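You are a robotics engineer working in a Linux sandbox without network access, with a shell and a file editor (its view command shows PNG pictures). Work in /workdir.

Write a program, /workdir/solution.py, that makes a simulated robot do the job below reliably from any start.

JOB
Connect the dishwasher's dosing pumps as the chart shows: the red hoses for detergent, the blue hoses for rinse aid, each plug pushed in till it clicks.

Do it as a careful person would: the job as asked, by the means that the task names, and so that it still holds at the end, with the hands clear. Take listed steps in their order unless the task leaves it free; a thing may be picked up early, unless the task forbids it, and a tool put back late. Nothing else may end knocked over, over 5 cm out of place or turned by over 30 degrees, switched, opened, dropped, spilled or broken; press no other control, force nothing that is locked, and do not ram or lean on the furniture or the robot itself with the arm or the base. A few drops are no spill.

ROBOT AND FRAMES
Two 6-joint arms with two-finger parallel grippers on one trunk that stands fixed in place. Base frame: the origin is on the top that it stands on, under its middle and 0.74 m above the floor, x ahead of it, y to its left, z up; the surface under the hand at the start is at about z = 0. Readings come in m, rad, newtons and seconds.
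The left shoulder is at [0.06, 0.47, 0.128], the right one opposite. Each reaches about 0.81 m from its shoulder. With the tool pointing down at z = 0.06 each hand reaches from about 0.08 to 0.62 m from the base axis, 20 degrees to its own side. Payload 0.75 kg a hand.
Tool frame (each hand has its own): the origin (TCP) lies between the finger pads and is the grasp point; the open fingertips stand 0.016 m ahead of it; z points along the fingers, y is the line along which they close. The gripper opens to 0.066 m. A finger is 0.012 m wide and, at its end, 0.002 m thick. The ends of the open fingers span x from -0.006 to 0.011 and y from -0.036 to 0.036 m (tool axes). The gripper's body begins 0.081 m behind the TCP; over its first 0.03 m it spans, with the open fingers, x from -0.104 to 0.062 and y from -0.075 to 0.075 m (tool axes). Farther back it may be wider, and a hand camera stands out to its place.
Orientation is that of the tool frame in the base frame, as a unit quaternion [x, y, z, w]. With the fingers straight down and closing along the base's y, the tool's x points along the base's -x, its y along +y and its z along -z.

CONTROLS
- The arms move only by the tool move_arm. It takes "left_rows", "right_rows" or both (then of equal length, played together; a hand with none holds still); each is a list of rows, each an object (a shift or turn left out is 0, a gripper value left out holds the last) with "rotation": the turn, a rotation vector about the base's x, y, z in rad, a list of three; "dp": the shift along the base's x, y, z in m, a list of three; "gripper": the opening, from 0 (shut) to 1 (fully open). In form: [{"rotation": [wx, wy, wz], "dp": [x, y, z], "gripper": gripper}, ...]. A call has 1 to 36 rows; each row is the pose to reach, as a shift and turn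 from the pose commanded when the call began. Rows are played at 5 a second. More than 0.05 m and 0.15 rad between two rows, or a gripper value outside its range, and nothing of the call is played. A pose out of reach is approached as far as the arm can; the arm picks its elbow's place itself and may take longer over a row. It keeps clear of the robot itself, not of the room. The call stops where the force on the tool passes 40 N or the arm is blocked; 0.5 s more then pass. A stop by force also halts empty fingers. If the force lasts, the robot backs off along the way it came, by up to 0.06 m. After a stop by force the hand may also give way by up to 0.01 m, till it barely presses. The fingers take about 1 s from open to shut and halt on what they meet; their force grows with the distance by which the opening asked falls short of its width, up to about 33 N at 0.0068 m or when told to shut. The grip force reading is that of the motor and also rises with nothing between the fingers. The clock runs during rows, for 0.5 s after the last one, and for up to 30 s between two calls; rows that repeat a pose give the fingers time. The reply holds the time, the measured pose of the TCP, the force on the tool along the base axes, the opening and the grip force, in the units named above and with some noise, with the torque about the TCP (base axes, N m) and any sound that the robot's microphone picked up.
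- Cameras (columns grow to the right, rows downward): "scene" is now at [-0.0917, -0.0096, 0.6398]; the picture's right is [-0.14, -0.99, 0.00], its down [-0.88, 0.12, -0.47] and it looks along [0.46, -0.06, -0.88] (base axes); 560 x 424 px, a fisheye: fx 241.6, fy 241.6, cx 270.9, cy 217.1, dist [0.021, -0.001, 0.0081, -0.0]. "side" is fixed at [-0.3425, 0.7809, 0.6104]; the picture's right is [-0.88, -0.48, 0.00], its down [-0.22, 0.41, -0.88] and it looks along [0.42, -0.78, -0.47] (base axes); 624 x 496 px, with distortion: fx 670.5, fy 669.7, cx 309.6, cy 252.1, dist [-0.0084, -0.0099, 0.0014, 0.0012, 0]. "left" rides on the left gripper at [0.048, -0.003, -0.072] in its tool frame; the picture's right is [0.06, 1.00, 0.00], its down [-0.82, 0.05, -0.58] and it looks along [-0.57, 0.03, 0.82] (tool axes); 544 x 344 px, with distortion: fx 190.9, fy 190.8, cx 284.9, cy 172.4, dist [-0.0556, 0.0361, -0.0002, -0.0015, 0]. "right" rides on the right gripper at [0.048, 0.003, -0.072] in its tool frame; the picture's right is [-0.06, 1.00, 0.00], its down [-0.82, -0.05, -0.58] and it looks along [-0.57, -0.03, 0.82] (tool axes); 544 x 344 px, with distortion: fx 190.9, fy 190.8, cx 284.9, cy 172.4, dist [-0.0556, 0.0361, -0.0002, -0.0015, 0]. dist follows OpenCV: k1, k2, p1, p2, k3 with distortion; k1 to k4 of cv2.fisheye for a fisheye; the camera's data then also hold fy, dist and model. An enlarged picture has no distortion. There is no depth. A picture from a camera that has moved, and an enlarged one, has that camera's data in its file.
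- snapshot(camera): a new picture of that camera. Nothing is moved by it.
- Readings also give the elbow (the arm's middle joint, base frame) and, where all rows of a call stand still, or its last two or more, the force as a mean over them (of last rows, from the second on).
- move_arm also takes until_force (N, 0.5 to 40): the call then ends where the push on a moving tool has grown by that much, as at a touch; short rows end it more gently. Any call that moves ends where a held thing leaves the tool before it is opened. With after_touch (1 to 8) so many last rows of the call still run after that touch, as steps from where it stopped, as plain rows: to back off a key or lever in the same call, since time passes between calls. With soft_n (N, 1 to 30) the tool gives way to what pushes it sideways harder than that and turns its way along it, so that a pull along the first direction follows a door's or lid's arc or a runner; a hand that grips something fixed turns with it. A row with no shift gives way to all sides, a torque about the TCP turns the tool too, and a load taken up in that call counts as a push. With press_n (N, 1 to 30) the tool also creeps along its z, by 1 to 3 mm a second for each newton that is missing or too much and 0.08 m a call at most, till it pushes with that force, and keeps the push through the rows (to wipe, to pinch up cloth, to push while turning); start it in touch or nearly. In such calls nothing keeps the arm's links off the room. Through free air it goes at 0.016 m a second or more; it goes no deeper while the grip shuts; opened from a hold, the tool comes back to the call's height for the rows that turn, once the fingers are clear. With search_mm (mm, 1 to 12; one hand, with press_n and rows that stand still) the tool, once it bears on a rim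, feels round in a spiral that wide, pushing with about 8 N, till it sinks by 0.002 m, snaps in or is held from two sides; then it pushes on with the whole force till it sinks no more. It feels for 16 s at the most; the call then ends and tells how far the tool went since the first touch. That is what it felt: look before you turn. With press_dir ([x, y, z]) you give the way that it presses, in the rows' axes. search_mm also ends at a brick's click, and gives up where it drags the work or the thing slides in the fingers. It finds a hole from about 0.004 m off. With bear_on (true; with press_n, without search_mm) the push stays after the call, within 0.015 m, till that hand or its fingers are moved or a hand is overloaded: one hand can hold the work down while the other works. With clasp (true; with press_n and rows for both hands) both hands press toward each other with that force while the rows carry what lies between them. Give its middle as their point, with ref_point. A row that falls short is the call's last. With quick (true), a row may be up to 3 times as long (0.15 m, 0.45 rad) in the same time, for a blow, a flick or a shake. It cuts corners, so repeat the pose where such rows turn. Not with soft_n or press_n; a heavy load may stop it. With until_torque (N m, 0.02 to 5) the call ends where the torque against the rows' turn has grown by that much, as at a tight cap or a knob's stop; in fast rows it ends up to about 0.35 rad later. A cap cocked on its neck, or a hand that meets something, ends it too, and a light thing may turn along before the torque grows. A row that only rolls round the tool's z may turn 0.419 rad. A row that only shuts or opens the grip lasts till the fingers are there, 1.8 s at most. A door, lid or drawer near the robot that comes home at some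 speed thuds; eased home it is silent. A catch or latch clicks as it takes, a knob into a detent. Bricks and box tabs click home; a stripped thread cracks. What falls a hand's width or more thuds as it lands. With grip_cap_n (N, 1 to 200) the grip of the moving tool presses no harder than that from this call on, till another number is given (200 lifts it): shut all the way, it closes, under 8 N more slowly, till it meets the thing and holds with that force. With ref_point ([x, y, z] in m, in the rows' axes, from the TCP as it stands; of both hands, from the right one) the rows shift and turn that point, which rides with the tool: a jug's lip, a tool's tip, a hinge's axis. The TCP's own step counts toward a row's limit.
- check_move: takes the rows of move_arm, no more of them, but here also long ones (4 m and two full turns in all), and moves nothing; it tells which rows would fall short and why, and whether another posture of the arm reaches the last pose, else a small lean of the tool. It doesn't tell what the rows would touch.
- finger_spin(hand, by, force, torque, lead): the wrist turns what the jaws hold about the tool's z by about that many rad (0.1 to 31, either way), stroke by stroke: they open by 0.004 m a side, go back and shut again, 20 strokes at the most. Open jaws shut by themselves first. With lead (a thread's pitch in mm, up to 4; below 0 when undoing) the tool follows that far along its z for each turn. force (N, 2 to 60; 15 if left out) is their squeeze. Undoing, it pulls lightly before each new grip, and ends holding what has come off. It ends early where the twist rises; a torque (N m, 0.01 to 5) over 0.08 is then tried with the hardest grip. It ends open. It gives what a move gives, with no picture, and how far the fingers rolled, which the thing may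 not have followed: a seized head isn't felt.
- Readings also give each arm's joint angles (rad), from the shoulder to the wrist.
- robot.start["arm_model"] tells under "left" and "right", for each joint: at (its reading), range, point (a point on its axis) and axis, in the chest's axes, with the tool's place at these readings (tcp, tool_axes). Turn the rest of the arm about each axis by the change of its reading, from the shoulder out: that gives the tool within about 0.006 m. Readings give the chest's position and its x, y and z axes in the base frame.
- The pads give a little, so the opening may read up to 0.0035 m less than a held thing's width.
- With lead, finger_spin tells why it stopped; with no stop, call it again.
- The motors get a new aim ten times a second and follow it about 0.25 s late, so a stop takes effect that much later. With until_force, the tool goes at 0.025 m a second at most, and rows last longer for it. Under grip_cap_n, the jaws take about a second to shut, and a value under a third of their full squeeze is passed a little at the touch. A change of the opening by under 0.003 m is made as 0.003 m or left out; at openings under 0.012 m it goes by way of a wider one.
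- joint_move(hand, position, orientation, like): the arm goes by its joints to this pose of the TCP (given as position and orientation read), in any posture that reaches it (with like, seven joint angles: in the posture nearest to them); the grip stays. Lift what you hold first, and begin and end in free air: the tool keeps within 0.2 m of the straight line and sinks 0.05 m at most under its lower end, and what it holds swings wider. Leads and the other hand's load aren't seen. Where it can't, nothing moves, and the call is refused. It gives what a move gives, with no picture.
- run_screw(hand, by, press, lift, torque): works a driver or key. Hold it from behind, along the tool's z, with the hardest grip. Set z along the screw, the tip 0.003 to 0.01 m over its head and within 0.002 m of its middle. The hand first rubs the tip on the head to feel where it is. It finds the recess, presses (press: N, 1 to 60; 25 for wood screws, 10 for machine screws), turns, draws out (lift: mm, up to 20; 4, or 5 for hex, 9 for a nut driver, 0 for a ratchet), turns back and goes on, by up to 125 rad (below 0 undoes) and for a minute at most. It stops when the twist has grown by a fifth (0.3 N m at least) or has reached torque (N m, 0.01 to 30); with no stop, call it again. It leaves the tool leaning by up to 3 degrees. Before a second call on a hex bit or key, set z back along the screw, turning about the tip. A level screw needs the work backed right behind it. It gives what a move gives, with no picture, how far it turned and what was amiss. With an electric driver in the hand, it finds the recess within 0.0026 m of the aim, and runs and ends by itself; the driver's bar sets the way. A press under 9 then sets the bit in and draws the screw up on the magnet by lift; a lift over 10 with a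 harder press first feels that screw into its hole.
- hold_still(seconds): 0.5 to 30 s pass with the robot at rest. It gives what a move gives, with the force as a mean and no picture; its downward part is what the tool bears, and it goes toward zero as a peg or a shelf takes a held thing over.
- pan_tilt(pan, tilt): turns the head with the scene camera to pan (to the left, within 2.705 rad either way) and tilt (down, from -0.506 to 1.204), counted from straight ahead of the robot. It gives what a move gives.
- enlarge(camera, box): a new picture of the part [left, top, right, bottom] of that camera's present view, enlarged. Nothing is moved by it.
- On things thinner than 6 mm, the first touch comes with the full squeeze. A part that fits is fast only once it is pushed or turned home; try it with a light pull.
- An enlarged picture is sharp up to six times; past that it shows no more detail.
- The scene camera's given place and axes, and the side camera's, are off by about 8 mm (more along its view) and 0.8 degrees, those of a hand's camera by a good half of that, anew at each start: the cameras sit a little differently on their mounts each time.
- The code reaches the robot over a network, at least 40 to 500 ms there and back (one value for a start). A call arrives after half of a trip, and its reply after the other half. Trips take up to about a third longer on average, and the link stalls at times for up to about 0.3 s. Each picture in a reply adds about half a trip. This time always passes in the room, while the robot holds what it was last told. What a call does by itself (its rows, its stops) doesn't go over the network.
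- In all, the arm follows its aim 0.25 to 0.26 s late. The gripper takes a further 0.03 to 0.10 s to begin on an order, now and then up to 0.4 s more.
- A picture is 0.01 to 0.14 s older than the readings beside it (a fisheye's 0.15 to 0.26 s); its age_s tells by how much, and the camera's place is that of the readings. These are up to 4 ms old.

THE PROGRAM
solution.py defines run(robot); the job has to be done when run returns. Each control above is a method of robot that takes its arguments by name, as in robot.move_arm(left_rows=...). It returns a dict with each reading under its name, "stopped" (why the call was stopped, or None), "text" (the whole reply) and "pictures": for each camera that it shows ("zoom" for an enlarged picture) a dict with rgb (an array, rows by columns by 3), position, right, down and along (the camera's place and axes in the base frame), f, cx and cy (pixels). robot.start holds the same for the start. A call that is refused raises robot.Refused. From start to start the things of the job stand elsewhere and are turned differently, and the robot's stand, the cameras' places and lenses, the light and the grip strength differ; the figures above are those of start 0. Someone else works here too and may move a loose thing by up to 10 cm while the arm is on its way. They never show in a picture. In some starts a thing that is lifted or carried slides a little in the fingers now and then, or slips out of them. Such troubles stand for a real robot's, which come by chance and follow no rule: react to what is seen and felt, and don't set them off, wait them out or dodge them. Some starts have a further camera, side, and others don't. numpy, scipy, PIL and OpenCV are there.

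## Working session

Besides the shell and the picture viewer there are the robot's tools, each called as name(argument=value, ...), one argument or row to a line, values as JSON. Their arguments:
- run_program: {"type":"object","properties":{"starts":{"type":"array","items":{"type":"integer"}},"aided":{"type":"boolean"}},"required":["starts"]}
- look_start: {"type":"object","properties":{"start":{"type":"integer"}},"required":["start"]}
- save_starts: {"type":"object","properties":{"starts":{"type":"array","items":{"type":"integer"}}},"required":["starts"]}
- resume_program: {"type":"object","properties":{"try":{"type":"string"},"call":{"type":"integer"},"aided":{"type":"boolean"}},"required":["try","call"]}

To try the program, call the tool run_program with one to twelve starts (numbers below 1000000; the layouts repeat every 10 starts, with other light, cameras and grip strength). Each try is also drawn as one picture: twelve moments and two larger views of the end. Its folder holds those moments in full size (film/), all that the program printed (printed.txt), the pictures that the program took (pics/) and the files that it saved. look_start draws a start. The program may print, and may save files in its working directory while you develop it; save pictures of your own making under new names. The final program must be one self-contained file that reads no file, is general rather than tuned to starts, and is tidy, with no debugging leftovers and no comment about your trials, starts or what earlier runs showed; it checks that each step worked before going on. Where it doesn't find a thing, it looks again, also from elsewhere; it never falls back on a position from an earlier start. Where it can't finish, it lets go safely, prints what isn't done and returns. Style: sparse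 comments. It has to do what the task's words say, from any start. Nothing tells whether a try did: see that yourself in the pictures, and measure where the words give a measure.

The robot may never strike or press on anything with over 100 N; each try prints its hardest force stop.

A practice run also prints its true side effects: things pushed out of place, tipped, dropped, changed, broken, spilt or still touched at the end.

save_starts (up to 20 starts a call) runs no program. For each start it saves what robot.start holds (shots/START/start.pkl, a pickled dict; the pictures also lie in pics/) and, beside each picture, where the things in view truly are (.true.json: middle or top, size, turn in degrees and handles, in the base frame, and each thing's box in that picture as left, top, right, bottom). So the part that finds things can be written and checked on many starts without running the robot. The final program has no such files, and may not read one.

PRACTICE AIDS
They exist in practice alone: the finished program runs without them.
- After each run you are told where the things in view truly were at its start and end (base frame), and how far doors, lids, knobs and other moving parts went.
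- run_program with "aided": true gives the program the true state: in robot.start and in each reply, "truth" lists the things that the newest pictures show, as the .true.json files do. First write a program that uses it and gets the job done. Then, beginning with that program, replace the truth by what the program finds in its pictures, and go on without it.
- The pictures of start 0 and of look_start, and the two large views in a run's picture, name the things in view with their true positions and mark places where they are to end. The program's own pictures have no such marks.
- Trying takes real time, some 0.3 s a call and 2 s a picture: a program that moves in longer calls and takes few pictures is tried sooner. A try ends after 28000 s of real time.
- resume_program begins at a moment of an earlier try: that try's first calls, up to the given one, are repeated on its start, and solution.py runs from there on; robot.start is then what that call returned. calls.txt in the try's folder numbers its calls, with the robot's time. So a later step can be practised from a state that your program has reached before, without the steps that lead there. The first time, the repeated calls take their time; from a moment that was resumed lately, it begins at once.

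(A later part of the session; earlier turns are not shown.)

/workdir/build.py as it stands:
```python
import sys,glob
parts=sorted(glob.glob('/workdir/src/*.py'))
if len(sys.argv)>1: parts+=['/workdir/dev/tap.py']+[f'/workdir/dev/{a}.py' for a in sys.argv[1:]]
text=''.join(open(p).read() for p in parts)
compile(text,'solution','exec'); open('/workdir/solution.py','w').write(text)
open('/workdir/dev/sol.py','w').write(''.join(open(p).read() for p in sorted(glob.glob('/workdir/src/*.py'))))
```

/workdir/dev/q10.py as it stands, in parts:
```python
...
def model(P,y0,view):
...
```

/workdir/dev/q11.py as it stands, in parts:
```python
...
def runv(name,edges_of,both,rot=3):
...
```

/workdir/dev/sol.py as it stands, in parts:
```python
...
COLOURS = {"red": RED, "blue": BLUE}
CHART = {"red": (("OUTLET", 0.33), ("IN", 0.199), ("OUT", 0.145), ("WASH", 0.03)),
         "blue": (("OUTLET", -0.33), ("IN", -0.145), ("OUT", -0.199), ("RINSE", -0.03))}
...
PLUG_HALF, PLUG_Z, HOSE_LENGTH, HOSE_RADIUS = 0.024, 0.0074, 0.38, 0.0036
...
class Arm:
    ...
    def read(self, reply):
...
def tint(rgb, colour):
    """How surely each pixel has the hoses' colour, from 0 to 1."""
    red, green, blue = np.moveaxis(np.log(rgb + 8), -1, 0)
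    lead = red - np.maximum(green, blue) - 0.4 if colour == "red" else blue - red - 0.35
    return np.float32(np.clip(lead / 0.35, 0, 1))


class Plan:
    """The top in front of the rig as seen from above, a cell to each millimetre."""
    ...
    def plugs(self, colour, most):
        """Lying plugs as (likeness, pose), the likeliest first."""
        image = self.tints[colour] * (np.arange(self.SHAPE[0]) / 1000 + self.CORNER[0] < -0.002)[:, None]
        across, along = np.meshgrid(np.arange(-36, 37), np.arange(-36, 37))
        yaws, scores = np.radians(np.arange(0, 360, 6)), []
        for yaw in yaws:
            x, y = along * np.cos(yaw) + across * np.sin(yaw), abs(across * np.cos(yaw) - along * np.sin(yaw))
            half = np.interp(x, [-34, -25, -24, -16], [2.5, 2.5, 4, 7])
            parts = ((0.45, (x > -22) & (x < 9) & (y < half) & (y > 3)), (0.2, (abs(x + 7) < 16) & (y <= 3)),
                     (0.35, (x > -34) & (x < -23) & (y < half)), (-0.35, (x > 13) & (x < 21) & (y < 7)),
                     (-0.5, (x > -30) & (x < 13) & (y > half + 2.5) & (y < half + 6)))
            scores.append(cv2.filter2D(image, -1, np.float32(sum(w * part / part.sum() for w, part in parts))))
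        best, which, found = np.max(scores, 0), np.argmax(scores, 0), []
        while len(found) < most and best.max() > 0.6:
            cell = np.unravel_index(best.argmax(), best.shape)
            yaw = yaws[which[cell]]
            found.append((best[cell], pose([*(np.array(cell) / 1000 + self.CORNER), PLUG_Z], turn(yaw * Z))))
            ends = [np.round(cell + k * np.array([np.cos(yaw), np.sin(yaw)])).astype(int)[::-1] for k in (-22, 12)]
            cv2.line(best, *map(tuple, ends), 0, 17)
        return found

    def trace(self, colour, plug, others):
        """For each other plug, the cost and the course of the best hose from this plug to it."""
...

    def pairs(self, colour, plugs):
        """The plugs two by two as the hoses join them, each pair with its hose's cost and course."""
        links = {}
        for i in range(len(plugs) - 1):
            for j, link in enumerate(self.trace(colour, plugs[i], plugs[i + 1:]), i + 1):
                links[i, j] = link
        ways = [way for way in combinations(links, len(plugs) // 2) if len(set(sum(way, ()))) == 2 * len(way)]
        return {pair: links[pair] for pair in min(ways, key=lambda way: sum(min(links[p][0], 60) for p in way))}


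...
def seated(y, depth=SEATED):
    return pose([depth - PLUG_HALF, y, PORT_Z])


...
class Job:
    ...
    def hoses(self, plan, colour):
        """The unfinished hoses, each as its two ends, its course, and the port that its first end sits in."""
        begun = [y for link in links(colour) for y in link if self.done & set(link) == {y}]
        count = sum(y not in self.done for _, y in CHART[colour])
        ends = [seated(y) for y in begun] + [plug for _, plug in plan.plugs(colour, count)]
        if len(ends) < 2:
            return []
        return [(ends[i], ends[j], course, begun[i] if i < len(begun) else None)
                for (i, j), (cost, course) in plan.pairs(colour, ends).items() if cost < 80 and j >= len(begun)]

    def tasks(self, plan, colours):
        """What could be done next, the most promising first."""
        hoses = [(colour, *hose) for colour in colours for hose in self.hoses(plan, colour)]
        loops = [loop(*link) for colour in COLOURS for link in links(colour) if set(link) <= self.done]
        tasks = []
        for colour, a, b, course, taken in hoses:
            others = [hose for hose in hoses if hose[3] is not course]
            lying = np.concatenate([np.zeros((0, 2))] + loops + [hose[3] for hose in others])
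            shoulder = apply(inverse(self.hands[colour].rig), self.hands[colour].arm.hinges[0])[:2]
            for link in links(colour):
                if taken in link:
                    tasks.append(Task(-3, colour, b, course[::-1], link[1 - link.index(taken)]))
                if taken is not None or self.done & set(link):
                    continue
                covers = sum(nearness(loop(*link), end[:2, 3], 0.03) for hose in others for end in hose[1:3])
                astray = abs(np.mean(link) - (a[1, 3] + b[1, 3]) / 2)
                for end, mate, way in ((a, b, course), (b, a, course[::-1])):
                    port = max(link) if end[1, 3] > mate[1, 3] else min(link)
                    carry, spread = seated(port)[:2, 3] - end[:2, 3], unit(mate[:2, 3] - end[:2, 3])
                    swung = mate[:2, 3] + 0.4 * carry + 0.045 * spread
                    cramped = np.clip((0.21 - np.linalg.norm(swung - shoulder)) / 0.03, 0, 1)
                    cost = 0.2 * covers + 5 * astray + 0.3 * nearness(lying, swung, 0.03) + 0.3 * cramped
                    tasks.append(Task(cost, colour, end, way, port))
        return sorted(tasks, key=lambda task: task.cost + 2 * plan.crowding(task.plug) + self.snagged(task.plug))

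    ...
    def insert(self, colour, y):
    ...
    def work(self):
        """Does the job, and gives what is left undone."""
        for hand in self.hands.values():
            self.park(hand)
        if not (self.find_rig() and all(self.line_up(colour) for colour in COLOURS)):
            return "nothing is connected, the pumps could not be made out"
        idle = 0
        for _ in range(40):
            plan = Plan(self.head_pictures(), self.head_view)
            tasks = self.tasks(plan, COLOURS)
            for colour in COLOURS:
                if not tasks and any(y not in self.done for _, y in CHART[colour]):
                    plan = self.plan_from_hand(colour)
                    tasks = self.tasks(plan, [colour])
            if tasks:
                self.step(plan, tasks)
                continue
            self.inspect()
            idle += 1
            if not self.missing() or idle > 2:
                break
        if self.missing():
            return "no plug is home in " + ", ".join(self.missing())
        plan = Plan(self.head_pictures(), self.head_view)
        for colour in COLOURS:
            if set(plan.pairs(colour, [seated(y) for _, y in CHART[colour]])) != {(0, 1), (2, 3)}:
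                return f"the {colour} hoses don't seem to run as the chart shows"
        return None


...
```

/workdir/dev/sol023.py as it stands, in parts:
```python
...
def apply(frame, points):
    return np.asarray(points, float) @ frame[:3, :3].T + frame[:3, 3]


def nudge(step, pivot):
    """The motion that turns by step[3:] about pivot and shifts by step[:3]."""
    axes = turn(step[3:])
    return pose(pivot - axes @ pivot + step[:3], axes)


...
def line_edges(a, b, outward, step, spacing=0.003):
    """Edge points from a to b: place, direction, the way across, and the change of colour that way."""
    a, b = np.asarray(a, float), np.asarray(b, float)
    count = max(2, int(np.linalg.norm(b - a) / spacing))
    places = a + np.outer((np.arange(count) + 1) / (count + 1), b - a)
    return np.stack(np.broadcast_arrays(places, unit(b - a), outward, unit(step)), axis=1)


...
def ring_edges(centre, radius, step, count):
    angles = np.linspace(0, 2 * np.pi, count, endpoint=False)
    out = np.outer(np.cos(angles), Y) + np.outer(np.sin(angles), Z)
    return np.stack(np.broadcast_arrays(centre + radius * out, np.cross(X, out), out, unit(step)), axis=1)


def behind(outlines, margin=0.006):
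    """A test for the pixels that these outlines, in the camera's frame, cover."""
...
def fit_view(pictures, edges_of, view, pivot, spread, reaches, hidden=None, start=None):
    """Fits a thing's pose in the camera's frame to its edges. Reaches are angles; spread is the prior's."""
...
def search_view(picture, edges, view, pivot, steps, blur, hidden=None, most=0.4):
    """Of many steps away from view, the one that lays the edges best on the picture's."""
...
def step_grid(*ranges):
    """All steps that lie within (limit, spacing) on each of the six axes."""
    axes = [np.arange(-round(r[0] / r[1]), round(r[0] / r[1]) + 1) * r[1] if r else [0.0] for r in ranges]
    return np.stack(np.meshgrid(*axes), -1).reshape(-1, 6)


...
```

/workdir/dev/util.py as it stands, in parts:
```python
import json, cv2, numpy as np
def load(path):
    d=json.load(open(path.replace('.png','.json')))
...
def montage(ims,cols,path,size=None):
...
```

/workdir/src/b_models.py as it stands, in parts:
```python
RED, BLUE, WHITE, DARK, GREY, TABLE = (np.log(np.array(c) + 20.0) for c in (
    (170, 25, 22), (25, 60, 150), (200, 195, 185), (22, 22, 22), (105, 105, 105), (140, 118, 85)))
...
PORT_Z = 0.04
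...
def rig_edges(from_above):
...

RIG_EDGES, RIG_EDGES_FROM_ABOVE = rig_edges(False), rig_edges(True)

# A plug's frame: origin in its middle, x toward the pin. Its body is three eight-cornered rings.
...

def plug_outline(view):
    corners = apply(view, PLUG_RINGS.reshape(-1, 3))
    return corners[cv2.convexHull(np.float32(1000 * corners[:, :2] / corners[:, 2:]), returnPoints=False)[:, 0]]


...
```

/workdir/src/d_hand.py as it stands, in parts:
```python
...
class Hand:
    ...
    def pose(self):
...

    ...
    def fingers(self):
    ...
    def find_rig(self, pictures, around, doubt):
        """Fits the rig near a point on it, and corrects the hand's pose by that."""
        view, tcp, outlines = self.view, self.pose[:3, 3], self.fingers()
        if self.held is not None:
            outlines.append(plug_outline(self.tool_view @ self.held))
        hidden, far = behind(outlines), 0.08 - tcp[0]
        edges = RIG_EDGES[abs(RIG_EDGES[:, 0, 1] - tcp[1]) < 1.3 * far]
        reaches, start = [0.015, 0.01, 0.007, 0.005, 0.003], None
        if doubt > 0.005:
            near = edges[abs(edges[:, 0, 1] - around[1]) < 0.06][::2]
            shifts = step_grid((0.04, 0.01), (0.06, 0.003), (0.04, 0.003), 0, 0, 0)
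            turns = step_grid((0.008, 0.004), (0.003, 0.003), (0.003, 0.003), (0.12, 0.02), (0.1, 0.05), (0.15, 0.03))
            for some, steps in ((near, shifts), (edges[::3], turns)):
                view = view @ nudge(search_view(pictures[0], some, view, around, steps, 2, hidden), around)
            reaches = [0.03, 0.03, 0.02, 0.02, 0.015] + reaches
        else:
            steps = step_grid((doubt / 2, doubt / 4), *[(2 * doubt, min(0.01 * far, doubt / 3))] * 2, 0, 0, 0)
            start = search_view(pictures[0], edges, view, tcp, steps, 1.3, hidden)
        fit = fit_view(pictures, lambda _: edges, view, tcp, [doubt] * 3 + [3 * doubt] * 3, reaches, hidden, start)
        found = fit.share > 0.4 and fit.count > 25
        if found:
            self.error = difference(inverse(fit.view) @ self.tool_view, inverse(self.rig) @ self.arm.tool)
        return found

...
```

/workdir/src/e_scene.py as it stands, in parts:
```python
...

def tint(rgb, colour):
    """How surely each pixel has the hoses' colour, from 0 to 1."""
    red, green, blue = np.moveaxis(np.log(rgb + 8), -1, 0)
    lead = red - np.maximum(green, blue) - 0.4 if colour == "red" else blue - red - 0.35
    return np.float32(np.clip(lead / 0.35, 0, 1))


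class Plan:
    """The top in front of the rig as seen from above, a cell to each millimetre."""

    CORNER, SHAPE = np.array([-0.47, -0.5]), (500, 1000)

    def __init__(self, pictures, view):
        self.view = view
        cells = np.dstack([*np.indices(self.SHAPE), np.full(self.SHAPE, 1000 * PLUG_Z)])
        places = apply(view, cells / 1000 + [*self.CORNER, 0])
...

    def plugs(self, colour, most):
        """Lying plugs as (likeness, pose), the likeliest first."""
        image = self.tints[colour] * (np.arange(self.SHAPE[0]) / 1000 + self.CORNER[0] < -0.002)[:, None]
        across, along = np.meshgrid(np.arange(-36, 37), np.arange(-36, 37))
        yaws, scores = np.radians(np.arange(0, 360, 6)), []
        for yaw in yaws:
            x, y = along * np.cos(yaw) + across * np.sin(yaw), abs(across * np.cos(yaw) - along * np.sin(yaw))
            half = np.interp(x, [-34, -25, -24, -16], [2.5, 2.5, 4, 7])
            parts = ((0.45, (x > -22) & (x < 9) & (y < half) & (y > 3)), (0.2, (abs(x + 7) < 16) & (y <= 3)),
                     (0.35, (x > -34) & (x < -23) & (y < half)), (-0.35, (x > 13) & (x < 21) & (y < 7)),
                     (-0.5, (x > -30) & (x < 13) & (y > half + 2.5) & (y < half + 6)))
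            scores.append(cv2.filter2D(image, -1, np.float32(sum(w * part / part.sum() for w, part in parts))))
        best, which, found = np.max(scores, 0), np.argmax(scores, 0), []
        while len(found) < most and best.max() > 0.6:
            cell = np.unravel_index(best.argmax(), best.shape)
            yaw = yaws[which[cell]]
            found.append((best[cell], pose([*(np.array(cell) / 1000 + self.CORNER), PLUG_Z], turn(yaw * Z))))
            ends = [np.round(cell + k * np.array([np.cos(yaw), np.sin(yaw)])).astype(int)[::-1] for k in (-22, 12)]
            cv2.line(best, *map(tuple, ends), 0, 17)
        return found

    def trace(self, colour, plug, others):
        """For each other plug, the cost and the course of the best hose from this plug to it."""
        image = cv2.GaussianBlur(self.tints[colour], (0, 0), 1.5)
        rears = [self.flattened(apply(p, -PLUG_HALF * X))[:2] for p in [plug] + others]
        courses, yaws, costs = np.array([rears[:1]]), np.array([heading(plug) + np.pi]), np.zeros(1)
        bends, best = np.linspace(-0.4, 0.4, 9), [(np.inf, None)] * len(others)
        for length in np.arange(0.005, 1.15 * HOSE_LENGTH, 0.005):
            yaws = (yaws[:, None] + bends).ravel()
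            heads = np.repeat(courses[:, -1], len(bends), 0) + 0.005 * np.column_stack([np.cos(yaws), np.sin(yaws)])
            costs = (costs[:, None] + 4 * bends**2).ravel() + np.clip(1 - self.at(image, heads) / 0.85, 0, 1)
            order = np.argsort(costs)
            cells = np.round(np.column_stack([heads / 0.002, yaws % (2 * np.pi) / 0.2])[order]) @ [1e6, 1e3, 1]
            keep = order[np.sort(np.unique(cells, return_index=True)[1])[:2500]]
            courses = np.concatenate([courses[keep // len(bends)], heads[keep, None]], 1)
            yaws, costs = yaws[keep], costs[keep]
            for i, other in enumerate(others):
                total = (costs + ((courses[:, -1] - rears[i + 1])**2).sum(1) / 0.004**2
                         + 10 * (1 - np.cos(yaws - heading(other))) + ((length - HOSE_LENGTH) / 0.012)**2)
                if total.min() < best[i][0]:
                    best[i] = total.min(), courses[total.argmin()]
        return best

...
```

```bash
cd /workdir && cat > dev/r1.py <<'EOF'
import sys,pickle; sys.path.insert(0,'dev')
from util import *
from sol import *
D=pickle.load(open('dev/p023_9.pkl','rb'))
ims=[]
def crop(d,x,y):
    i,j=np.int32(1000*(np.array([x,y])-Plan.CORNER)); return d['rgb'][i-45:i+45,j-45:j+45]
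for d,c,x,y in ((D[7],'red',-.18,.087),(D[8],'red',-.18,.087),(D[1],'blue',-.05,-.3),(D[5],'red',-.03,.185)):
    r=crop(d,x,y); t=tint(np.float32(r),c)
    ims+=[cv2.resize(r,None,fx=4,fy=4,interpolation=0),cv2.resize((255*t).astype('u1'),None,fx=4,fy=4,interpolation=0)]
    print(r[30:60:2,45].tolist())
montage(ims,4,'pics/a.png')
EOF
python3 dev/r1.py
```

```text
[[140, 60, 64], [88, 42, 44], [57, 36, 35], [61, 35, 33], [89, 33, 32], [120, 33, 33], [145, 38, 39], [184, 62, 65], [200, 74, 78], [195, 91, 97], [220, 162, 171], [236, 213, 222], [207, 197, 201], [180, 176, 173], [176, 175, 168]]
[[138, 35, 31], [179, 56, 61], [164, 83, 92], [51, 29, 27], [47, 33, 27], [114, 35, 31], [140, 31, 29], [207, 74, 75], [220, 79, 81], [220, 85, 88], [243, 178, 186], [253, 210, 219], [244, 199, 205], [175, 140, 133], [169, 150, 138]]
[[108, 101, 92], [107, 101, 91], [107, 100, 90], [105, 99, 89], [103, 97, 87], [101, 94, 84], [100, 93, 83], [98, 92, 82], [97, 90, 80], [95, 88, 78], [93, 85, 75], [92, 83, 73], [90, 82, 72], [89, 80, 71], [87, 79, 69]]
[[113, 33, 29], [114, 30, 27], [112, 27, 26], [111, 25, 24], [110, 23, 22], [110, 22, 21], [110, 22, 21], [109, 21, 20], [108, 21, 20], [106, 21, 20], [103, 20, 19], [99, 21, 19], [92, 23, 22], [77, 27, 25], [58, 30, 27]]
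```

View /workdir/pics/a.png

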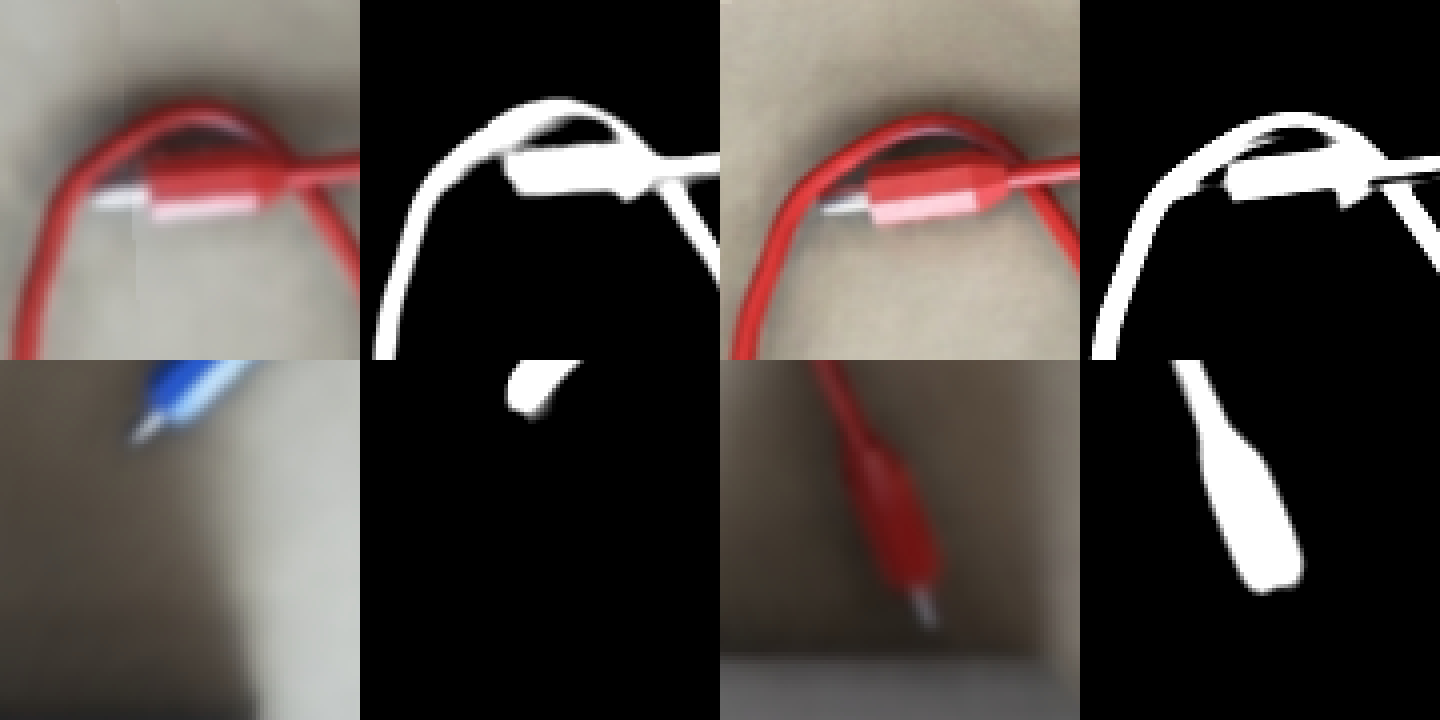

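```bash
cd /workdir && python3 - <<'EOF'
import re
p='src/e_scene.py'; s=open(p).read()
s=s.replace('''    """How surely each pixel has the hoses' colour, from 0 to 1."""
    red, green, blue = np.moveaxis(np.log(rgb + 8), -1, 0)
    lead = red - np.maximum(green, blue) - 0.4 if colour == "red" else blue - red - 0.35
    return np.float32(np.clip(lead / 0.35, 0, 1))
''','''    """How surely each pixel has the hoses' colour, or is a gleam on it, from 0 to 1."""
    red, green, blue = np.moveaxis(np.log(rgb + 8), -1, 0)
    lead = red - np.maximum(green, blue) - 0.4 if colour == "red" else blue - red - 0.35
    plain = np.float32(np.clip(lead / 0.35, 0, 1))
    red, green, blue = np.moveaxis(np.log((rgb + 8) / (cv2.medianBlur(np.uint8(rgb), 41) + 8.0)), -1, 0)
    gleam = (blue > 0.2) & (red - green > 0.04 if colour == "red" else blue - red > 0.3)
    return np.maximum(plain, gleam * cv2.dilate(plain, np.ones((11, 11), np.uint8)))
''')
s=s.replace('''        image = self.tints[colour] * (np.arange(self.SHAPE[0]) / 1000 + self.CORNER[0] < -0.002)[:, None]
''','''        ahead = (np.arange(self.SHAPE[0]) / 1000 + self.CORNER[0])[:, None]
        image = self.tints[colour] * (ahead < -0.002)
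''')
s=s.replace('''            scores.append(cv2.filter2D(image, -1, np.float32(sum(w * part / part.sum() for w, part in parts))))
''','''            pattern = np.float32(sum(weight * part / part.sum() for weight, part in parts))
            scores.append(cv2.filter2D(image, -1, pattern) * (ahead + PLUG_HALF * np.cos(yaw) < 0.004))
''')
s=s.replace("best.max() > 0.6:","best.max() > 0.45:")
i=s.index('    def pairs(')
s=s[:i]+'''    def pairs(self, colour, ends, count):
        """The best count pairs of these (likeness, pose) that hoses join, each with its hose's cost and course."""
        links, plugs = {}, [plug for _, plug in ends]
        for i in range(len(plugs) - 1):
            for j, (cost, course) in enumerate(self.trace(colour, plugs[i], plugs[i + 1:]), i + 1):
                links[i, j] = cost + 50 * (2 - ends[i][0] - ends[j][0]), course
        ways = [way for way in combinations(links, min(count, len(ends) // 2))
                if len(set(sum(way, ()))) == 2 * len(way)]
        return {pair: links[pair] for pair in min(ways, key=lambda way: sum(min(links[p][0], 100) for p in way))}
'''
open(p,'w').write(s)
p='src/f_job.py'; s=open(p).read()
a=s.index('        count = sum(y not in self.done for _, y in CHART[colour])'); b=s.index('    def tasks(')
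s=s[:a]+'''        count = sum(not set(link) <= self.done for link in links(colour))
        if not count:
            return []
        ends = [(1, seated(y)) for y in begun] + plan.plugs(colour, 2 * count - len(begun) + 2)
        return [(ends[i][1], ends[j][1], course, begun[i] if i < len(begun) else None)
                for (i, j), (cost, course) in plan.pairs(colour, ends, count).items() if cost < 100 and j >= len(begun)]

'''+s[b:]
s=s.replace("plan.pairs(colour, [seated(y) for _, y in CHART[colour]])","plan.pairs(colour, [(1, seated(y)) for _, y in CHART[colour]], 2)")
open(p,'w').write(s)
EOF
python3 build.py dbg
cat > dev/r2.py <<'EOF'
import sys,pickle,glob,time; sys.path.insert(0,'dev')
from util import *
from sol import *
import sol
np.set_printoptions(precision=0,suppress=True,linewidth=200)
def mkplan(d):
    p=Plan.__new__(Plan); p.view=d['view']; p.rgb=np.float32(d['rgb']); p.tints={c:tint(p.rgb,c) for c in COLOURS}; return p
if __name__=='__main__':
  for f in sys.argv[1:]:
    for d in pickle.load(open(f,'rb')):
        j=Job.__new__(Job); j.done=d['done']; p=mkplan(d)
        for c in d['colours']:
            n=sum(y not in j.done for _,y in CHART[c])
            if not n: continue
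            t=time.time(); log={}
            def pairs(colour,ends,count):
                r=Plan.pairs(p,colour,ends,count); log.update(ends=ends,r=r); return r
            p.pairs=pairs
            H=j.hoses(p,c)
            print(d['s'],d['i'],c,n,[round(float(a),2) for a,_ in log['ends']],{k:round(float(v[0])) for k,v in log['r'].items()},round(time.time()-t,1))
EOF
python3 dev/r2.py dev/p023_9.pkl dev/p023_5.pkl > /tmp/a.txt & python3 dev/r2.py dev/p023_0.pkl dev/p023_6.pkl > /tmp/b.txt; wait; cat /tmp/a.txt /tmp/b.txt
```

```text
9 28 red 4 [1.0, 1.0, 0.99, 0.96, 0.71, 0.7] {(0, 3): 5, (1, 2): 3} 3.7
9 28 blue 4 [1.0, 1.0, 0.99, 0.99, 0.71, 0.69] {(0, 3): 4, (1, 2): 3} 3.6
9 71 red 4 [1.0, 1.0, 0.99, 0.96, 0.71, 0.7] {(0, 3): 4, (1, 2): 4} 3.7
9 71 blue 3 [1.0, 1.0, 0.99, 0.82, 0.8, 0.73] {(0, 3): 12, (1, 2): 3} 3.7
9 130 red 4 [1.0, 1.0, 0.99, 0.97, 0.71, 0.7] {(0, 3): 4, (1, 2): 4} 3.7
9 130 blue 2 [1.0, 0.99, 0.71, 0.69] {(0, 1): 3} 2.8
9 173 red 4 [1.0, 1.0, 0.99, 0.97, 0.71, 0.7] {(0, 3): 5, (1, 2): 4} 3.6
9 173 blue 1 [1.0, 0.99, 0.7, 0.69] {(0, 1): 4} 2.6
9 216 red 4 [1.0, 1.0, 0.99, 0.96, 0.71, 0.7] {(0, 3): 4, (1, 2): 4} 3.5
9 262 red 3 [1.0, 0.99, 0.98, 0.94, 0.72, 0.71] {(0, 2): 8, (1, 3): 7} 3.8
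9 303 red 2 [0.99, 0.91, 0.7, 0.67] {(0, 1): 8} 2.8
9 345 red 1 [1.0, 0.75, 0.71, 0.66] {(0, 1): 15} 3.1
9 350 red 1 [1.0, 0.71, 0.7, 0.67] {(1, 3): 54} 2.8
9 402 red 1 [1.0, 0.75, 0.71, 0.66] {(0, 1): 15} 2.9
9 407 red 1 [1.0, 0.71, 0.69, 0.67] {(1, 3): 53} 2.8
9 459 red 1 [1.0, 0.75, 0.71, 0.66] {(0, 1): 16} 2.6
9 463 red 1 [1.0, 0.7, 0.69, 0.67] {(0, 1): 36} 2.9
5 28 red 4 [0.98, 0.98, 0.98, 0.98, 0.72, 0.72] {(0, 2): 4, (1, 3): 4} 3.4
5 28 blue 4 [0.99, 0.98, 0.89, 0.86, 0.73, 0.71] {(0, 1): 5, (2, 3): 16} 3.7
5 70 red 3 [1.0, 0.98, 0.98, 0.95, 0.72, 0.71] {(0, 3): 7, (1, 2): 4} 4.0
5 70 blue 4 [0.99, 0.98, 0.89, 0.86, 0.72, 0.71] {(0, 1): 4, (2, 3): 16} 3.8
5 303 red 2 [0.98, 0.98, 0.71, 0.71] {(0, 1): 4} 2.7
5 303 blue 4 [0.99, 0.98, 0.89, 0.86, 0.72, 0.71] {(0, 1): 5, (2, 3): 16} 3.4
5 341 red 1 [1.0, 0.95, 0.7, 0.67] {(0, 1): 7} 2.8
5 341 blue 4 [0.99, 0.98, 0.89, 0.86, 0.72, 0.71] {(0, 1): 5, (2, 3): 16} 3.6
5 383 blue 4 [0.99, 0.97, 0.89, 0.86, 0.72, 0.71] {(0, 1): 5, (2, 3): 16} 3.5
5 424 blue 3 [1.0, 0.98, 0.89, 0.86, 0.71, 0.69] {(0, 1): 5, (2, 3): 16} 3.4
5 470 blue 2 [0.89, 0.86, 0.69, 0.63] {(0, 1): 16} 2.7
5 480 blue 2 [0.97, 0.97, 0.72, 0.7] {(0, 1): 7} 2.9
5 539 blue 1 [1.0, 0.87, 0.86, 0.83] {(0, 1): 10} 2.9
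5 549 blue 1 [1.0, 0.97, 0.75, 0.71] {(0, 1): 5} 2.9
0 28 red 4 [1.0, 0.98, 0.97, 0.96, 0.71, 0.7] {(0, 1): 4, (2, 3): 6} 3.7
0 28 blue 4 [0.99, 0.99, 0.97, 0.95, 0.73, 0.73] {(0, 1): 4, (2, 3): 8} 3.7
0 71 red 3 [1.0, 1.0, 0.98, 0.95, 0.69, 0.69] {(0, 3): 7, (1, 2): 4} 3.6
0 71 blue 4 [0.99, 0.99, 0.99, 0.95, 0.73, 0.72] {(0, 2): 4, (1, 3): 7} 3.5
0 109 red 2 [1.0, 0.97, 0.69, 0.68] {(0, 1): 4} 2.7
0 109 blue 4 [0.99, 0.99, 0.99, 0.95, 0.73, 0.71] {(0, 1): 4, (2, 3): 7} 3.6
0 152 red 1 [1.0, 0.98, 0.71, 0.65] {(0, 1): 4} 2.8
0 152 blue 4 [0.99, 0.99, 0.98, 0.95, 0.73, 0.72] {(0, 3): 6, (1, 2): 7} 3.9
0 194 blue 4 [0.99, 0.99, 0.99, 0.95, 0.73, 0.73] {(0, 2): 6, (1, 3): 7} 3.4
0 254 blue 3 [1.0, 0.99, 0.98, 0.97, 0.73, 0.73] {(0, 3): 7, (1, 2): 6} 3.7
0 295 blue 2 [0.99, 0.98, 0.72, 0.7] {(0, 1): 7} 2.8
0 336 blue 1 [1.0, 0.97, 0.72, 0.67] {(0, 1): 6} 3.1
6 28 red 4 [0.99, 0.99, 0.99, 0.99, 0.72, 0.71] {(0, 3): 3, (1, 2): 7} 3.9
6 28 blue 4 [0.99, 0.99, 0.97, 0.96, 0.72, 0.7] {(0, 1): 4, (2, 3): 6} 3.8
6 66 red 4 [0.99, 0.99, 0.99, 0.99, 0.72, 0.71] {(0, 3): 4, (1, 2): 7} 3.7
6 66 blue 3 [1.0, 0.99, 0.97, 0.96, 0.72, 0.7] {(0, 1): 11, (2, 3): 6} 3.7
6 105 red 4 [0.99, 0.99, 0.99, 0.99, 0.72, 0.71] {(0, 3): 3, (1, 2): 7} 3.7
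6 105 blue 2 [0.97, 0.96, 0.72, 0.7] {(0, 1): 6} 2.8
6 149 red 3 [1.0, 0.99, 0.99, 0.98, 0.71, 0.7] {(0, 3): 10, (1, 2): 3} 3.6
6 149 blue 2 [0.97, 0.96, 0.72, 0.7] {(0, 1): 7} 2.7
6 188 red 2 [0.99, 0.99, 0.7, 0.7] {(0, 1): 3} 2.8
6 188 blue 2 [0.97, 0.96, 0.72, 0.7] {(0, 1): 6} 2.8
6 227 red 1 [1.0, 0.98, 0.75, 0.72] {(0, 1): 5} 2.8
6 227 blue 2 [0.97, 0.96, 0.72, 0.7] {(0, 1): 6} 2.7
6 269 blue 2 [0.97, 0.96, 0.72, 0.71] {(0, 1): 6} 2.6
6 313 blue 1 [1.0, 0.98, 0.7, 0.66] {(0, 1): 5} 2.6
```

```bash
cd /workdir && cat > dev/r3.py <<'EOF'
import sys; sys.path.insert(0,'dev')
from r2 import *
ims=[]
for s,k,c in ((9,7,'red'),(9,8,'red'),(9,1,'blue'),(5,9,'blue')):
    d=pickle.load(open(f'dev/p023_{s}.pkl','rb'))[k]; p=mkplan(d)
    im=np.uint8(0.6*p.rgb+100*p.tints[c][...,None]); im=cv2.resize(im,None,fx=2,fy=2)
    px=lambda q:tuple(np.int32(2000*(q[:2]-Plan.CORNER)[::-1]))
    for a,q in p.plugs(c,6):
        cv2.arrowedLine(im,px(apply(q,-.024*X)),px(apply(q,.024*X)),(0,255,0),1); cv2.putText(im,f'{a:.2f}',px(q[:3,3]+[0,.012,0]),0,.5,(255,255,0))
    ims.append(im[400:,1000:1800] if c=='red' else im[400:,200:1000])
montage(ims,2,'pics/a.png')
EOF
python3 dev/r3.py
```

```text
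(no output)
```

View /workdir/pics/a.png

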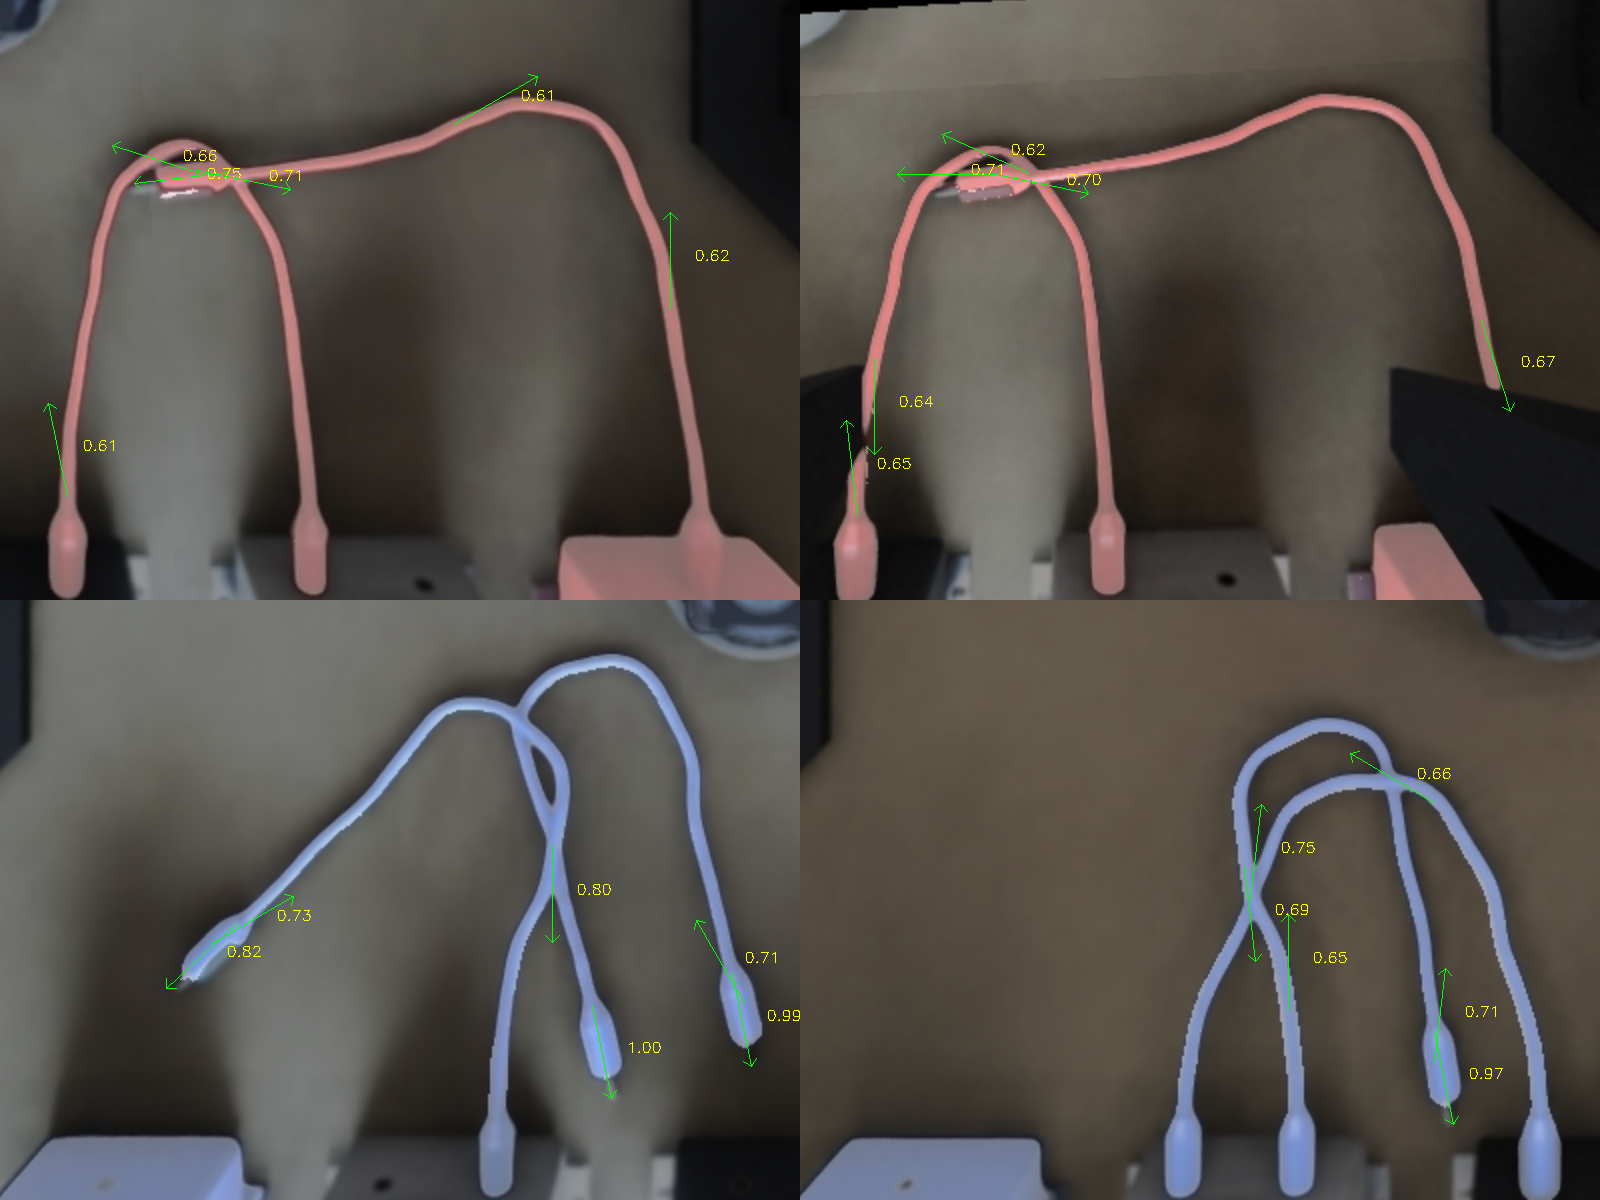

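```bash
cd /workdir && python3 - <<'EOF'
p='src/e_scene.py'; s=open(p).read()
s=s.replace('''    gleam = (blue > 0.2) & (red - green > 0.04 if colour == "red" else blue - red > 0.3)
    return np.maximum(plain, gleam * cv2.dilate(plain, np.ones((11, 11), np.uint8)))''','''    gleam = (blue > 0.15) & (red + blue - 2 * green > 0.1 if colour == "red" else blue - red > 0.2)
    return np.maximum(plain, gleam * cv2.dilate(plain, np.ones((13, 13), np.uint8)))''')
s=s.replace("for k in (-22, 12)]\n            cv2.line(best, *map(tuple, ends), 0, 17)","for k in (-26, 12)]\n            cv2.line(best, *map(tuple, ends), 0, 19)")
open(p,'w').write(s)

p='src/b_models.py'; s=open(p).read()
s=s.replace('''RIG_EDGES, RIG_EDGES_FROM_ABOVE = rig_edges(False), rig_edges(True)
''','''def face_edges(y):
    """The finer edges on the face of the canister, pump or block that has a port at y."""
    side, colour = (1, RED) if y > 0 else (-1, BLUE)

    def level(y, half, z, out, step):
        return line_edges([0, y - half, z], [0, y + half, z], out, step, 0.002)

    if abs(y) > 0.3:
        middle, half, ports, face = y, 0.0497, [y], colour
        edges = [level(y, 0.04, 0.0868, -Z, colour - WHITE)]
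    elif abs(y) > 0.1:
        middle, half, ports, face = side * 0.172, 0.0536, [side * 0.145, side * 0.199], WHITE
        edges = [ring_edges(np.array([-0.007, middle, 0.1011]), 0.0259, WHITE - colour, 64)]
    else:
        middle, half, ports, face = 0, 0.0619, [y, -y], DARK
        edges = [level(y, 0.018, z, out, DARK - WHITE) for y in ports for z, out in ((0.058, -Z), (0.0664, Z))]
    for y in ports:
        edges += [level(y, 0.02, z, out, (GREY if face is DARK else face) - DARK) for z, out in ((0.0556, -Z), (0.0685, Z))]
        edges.append(ring_edges(np.array([0, y, PORT_Z]), 0.00396, GREY - DARK, 24))
        if face is not WHITE:
            edges.append(ring_edges(np.array([0, y, PORT_Z]), 0.00474, face - GREY, 24))
    for s in (1, -1):
        edges.append(line_edges([0.003, middle + s * half, 0.007], [0.003, middle + s * half, 0.06], s * Y,
                                (TABLE - face) * (face is not WHITE), 0.0015))
    return np.concatenate(edges)


RIG_EDGES, RIG_EDGES_FROM_ABOVE = rig_edges(False), rig_edges(True)
''')
open(p,'w').write(s)

p='src/d_hand.py'; s=open(p).read()
a=s.index('        view, tcp, outlines = self.view'); b=s.index('        fit = fit_view(pictures, lambda _: edges, view, tcp')
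s=s[:a]+'''        view, tcp, outlines = self.view, self.pose[:3, 3], self.fingers()
        if self.held is not None:
            outlines += [plug_outline(self.tool_view @ self.held), apply(self.tool_view @ self.held, HANGING_HOSE)]
        hidden, far = behind(outlines), 0.08 - tcp[0]
        edges = RIG_EDGES[abs(RIG_EDGES[:, 0, 1] - tcp[1]) < 1.3 * far] if around[2] > PORT_Z else face_edges(around[1])
        reaches, start = [0.015, 0.01, 0.007, 0.005, 0.003], None
        if doubt > 0.005:
            near = edges[abs(edges[:, 0, 1] - around[1]) < 0.06][::2]
            shifts = step_grid((0.04, 0.01), (0.06, 0.003), (0.04, 0.003), 0, 0, 0)
            turns = step_grid((0.008, 0.004), (0.003, 0.003), (0.003, 0.003), (0.12, 0.02), (0.1, 0.05), (0.15, 0.03))
            for some, steps in ((near, shifts), (edges[::3], turns)):
                view = view @ nudge(search_view(pictures[0], some, view, around, steps, 2, hidden), around)
            reaches = [0.03, 0.03, 0.02, 0.02, 0.015] + reaches
        else:
            steps = step_grid((doubt / 2, doubt / 4), *[(2 * doubt, min(0.01 * far, doubt / 3))] * 2, 0, 0, 0)
            start = search_view(pictures[0], edges, view, tcp, steps, 1.3, hidden)
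'''+s[b:]
open(p,'w').write(s)
p='src/b_models.py'; s=open(p).read()
s=s.replace('''

def plug_outline(view):''','''HANGING_HOSE = np.array([[-24, 5, 3], [-24, -5, 3], [-50, -8, -30], [-50, 8, -30]]) / 1000


def plug_outline(view):''')
open(p,'w').write(s)
EOF
python3 build.py dbg; python3 dev/r3.py; python3 - <<'EOF'
import sys; sys.path.insert(0,'/workdir/dev')
import os; os.chdir('/workdir')
from q11 import *
runv('new',lambda y,p:model(P,y,None),0)
runv('src',lambda y,p:face_edges(y),0)
EOF
```

```text
new
   can 11 [ 0.24  0.15  0.9  -0.74] [0.62 0.54 0.51 1.01] [-0.72 -0.54  0.2 ] [1.4  1.06 1.86] [ 0.65 66.  ]
   pump 16 [ 0.   -0.03  0.43 -0.24] [0.46 0.29 0.31 0.72] [-0.67 -0.45 -0.1 ] [0.99 0.54 0.89] [ 0.61 52.79]
   block 8 [ 0.3  -0.06  0.6  -0.33] [0.57 0.33 0.64 0.86] [-1.   -0.42 -0.72] [1.1  0.47 1.48] [ 0.54 59.22]
src
   can 11 [ 0.37  0.12  0.89 -0.79] [0.53 0.56 0.53 1.02] [-0.51 -0.58  0.22] [1.46 1.07 1.91] [ 0.67 70.13]
   pump 16 [-0.   -0.03  0.43 -0.24] [0.46 0.28 0.31 0.72] [-0.65 -0.49 -0.09] [1.   0.48 0.92] [ 0.6  49.61]
   block 8 [ 0.29 -0.06  0.6  -0.33] [0.57 0.33 0.64 0.86] [-1.   -0.42 -0.72] [1.1  0.47 1.48] [ 0.54 59.1 ]
```

View /workdir/pics/a.png

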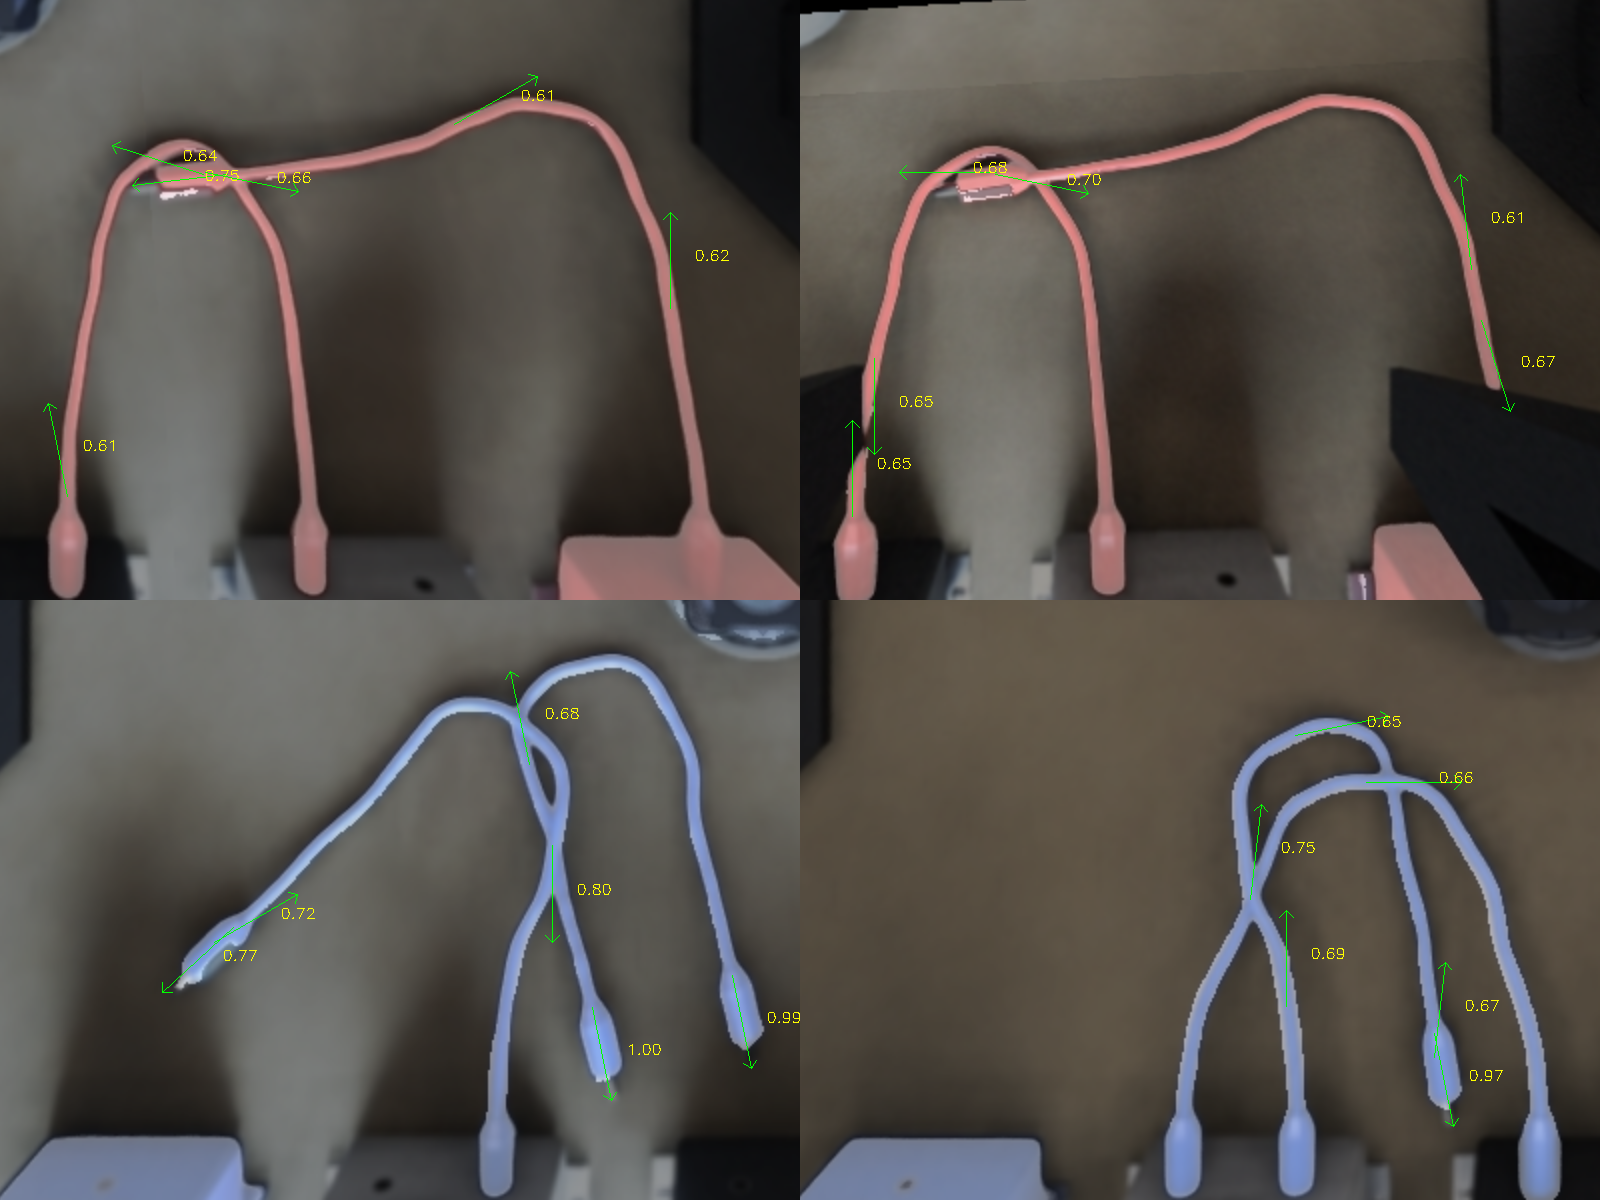

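```bash
cd /workdir && python3 - <<'EOF'
p='src/e_scene.py'; s=open(p).read()
a=s.index('def tint('); b=s.index('class Plan:')
s=s[:a]+'''def tint(rgb, colour):
    """How surely each pixel has the hoses' colour, from 0 to 1."""
    red, green, blue = np.moveaxis(np.log(rgb + 8), -1, 0)
    lead = red - np.maximum(green, blue) - 0.4 if colour == "red" else blue - red - 0.35
    return np.float32(np.clip(lead / 0.35, 0, 1))


'''+s[b:]
a=s.index('    def plugs('); b=s.index('        best, which, found =')
s=s[:a]+'''    def with_gleams(self, colour):
        """The tint, with the bright spots beside it filled in."""
        blue = np.uint8(self.rgb[..., 2])
        near = cv2.dilate(self.tints[colour], np.ones((13, 13), np.uint8))
        return np.maximum(self.tints[colour], near * (blue > 1.15 * cv2.medianBlur(blue, 41) + 10))

    def plugs(self, colour, most):
        """Lying plugs as (likeness, pose), the likeliest first."""
        ahead = (np.arange(self.SHAPE[0]) / 1000 + self.CORNER[0])[:, None]
        plain, filled = (image * (ahead < -0.002) for image in (self.tints[colour], self.with_gleams(colour)))
        across, along = np.meshgrid(np.arange(-36, 37), np.arange(-36, 37))
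        yaws, scores = np.radians(np.arange(0, 360, 6)), []

        def weigh(image, *parts):
            return cv2.filter2D(image, -1, np.float32(sum(weight * part / part.sum() for weight, part in parts)))

        for yaw in yaws:
            x, y = along * np.cos(yaw) + across * np.sin(yaw), abs(across * np.cos(yaw) - along * np.sin(yaw))
            half = np.interp(x, [-34, -25, -24, -16], [2.5, 2.5, 4, 7])
            inside = weigh(filled, (0.6, (x > -22) & (x < 9) & (y < half) & (y > 3.5)),
                           (0.15, (abs(x + 7) < 16) & (y <= 3.5)), (0.25, (x > -34) & (x < -23) & (y < half)))
            outside = weigh(plain, (0.35, (x > 13) & (x < 21) & (y < 7)),
                            (0.5, (x > -30) & (x < 13) & (y > half + 2.5) & (y < half + 6)))
            scores.append((inside - outside) * (ahead + PLUG_HALF * np.cos(yaw) < 0.004))
'''+s[b:]
s=s.replace("image = cv2.GaussianBlur(self.tints[colour], (0, 0), 1.5)","image = cv2.GaussianBlur(self.with_gleams(colour), (0, 0), 1.5)")
open(p,'w').write(s)
EOF
sed -i 's/100\*p.tints\[c\]/100*p.with_gleams(c)/' dev/r3.py; python3 build.py dbg; python3 dev/r3.py
```

```text
(no output)
```

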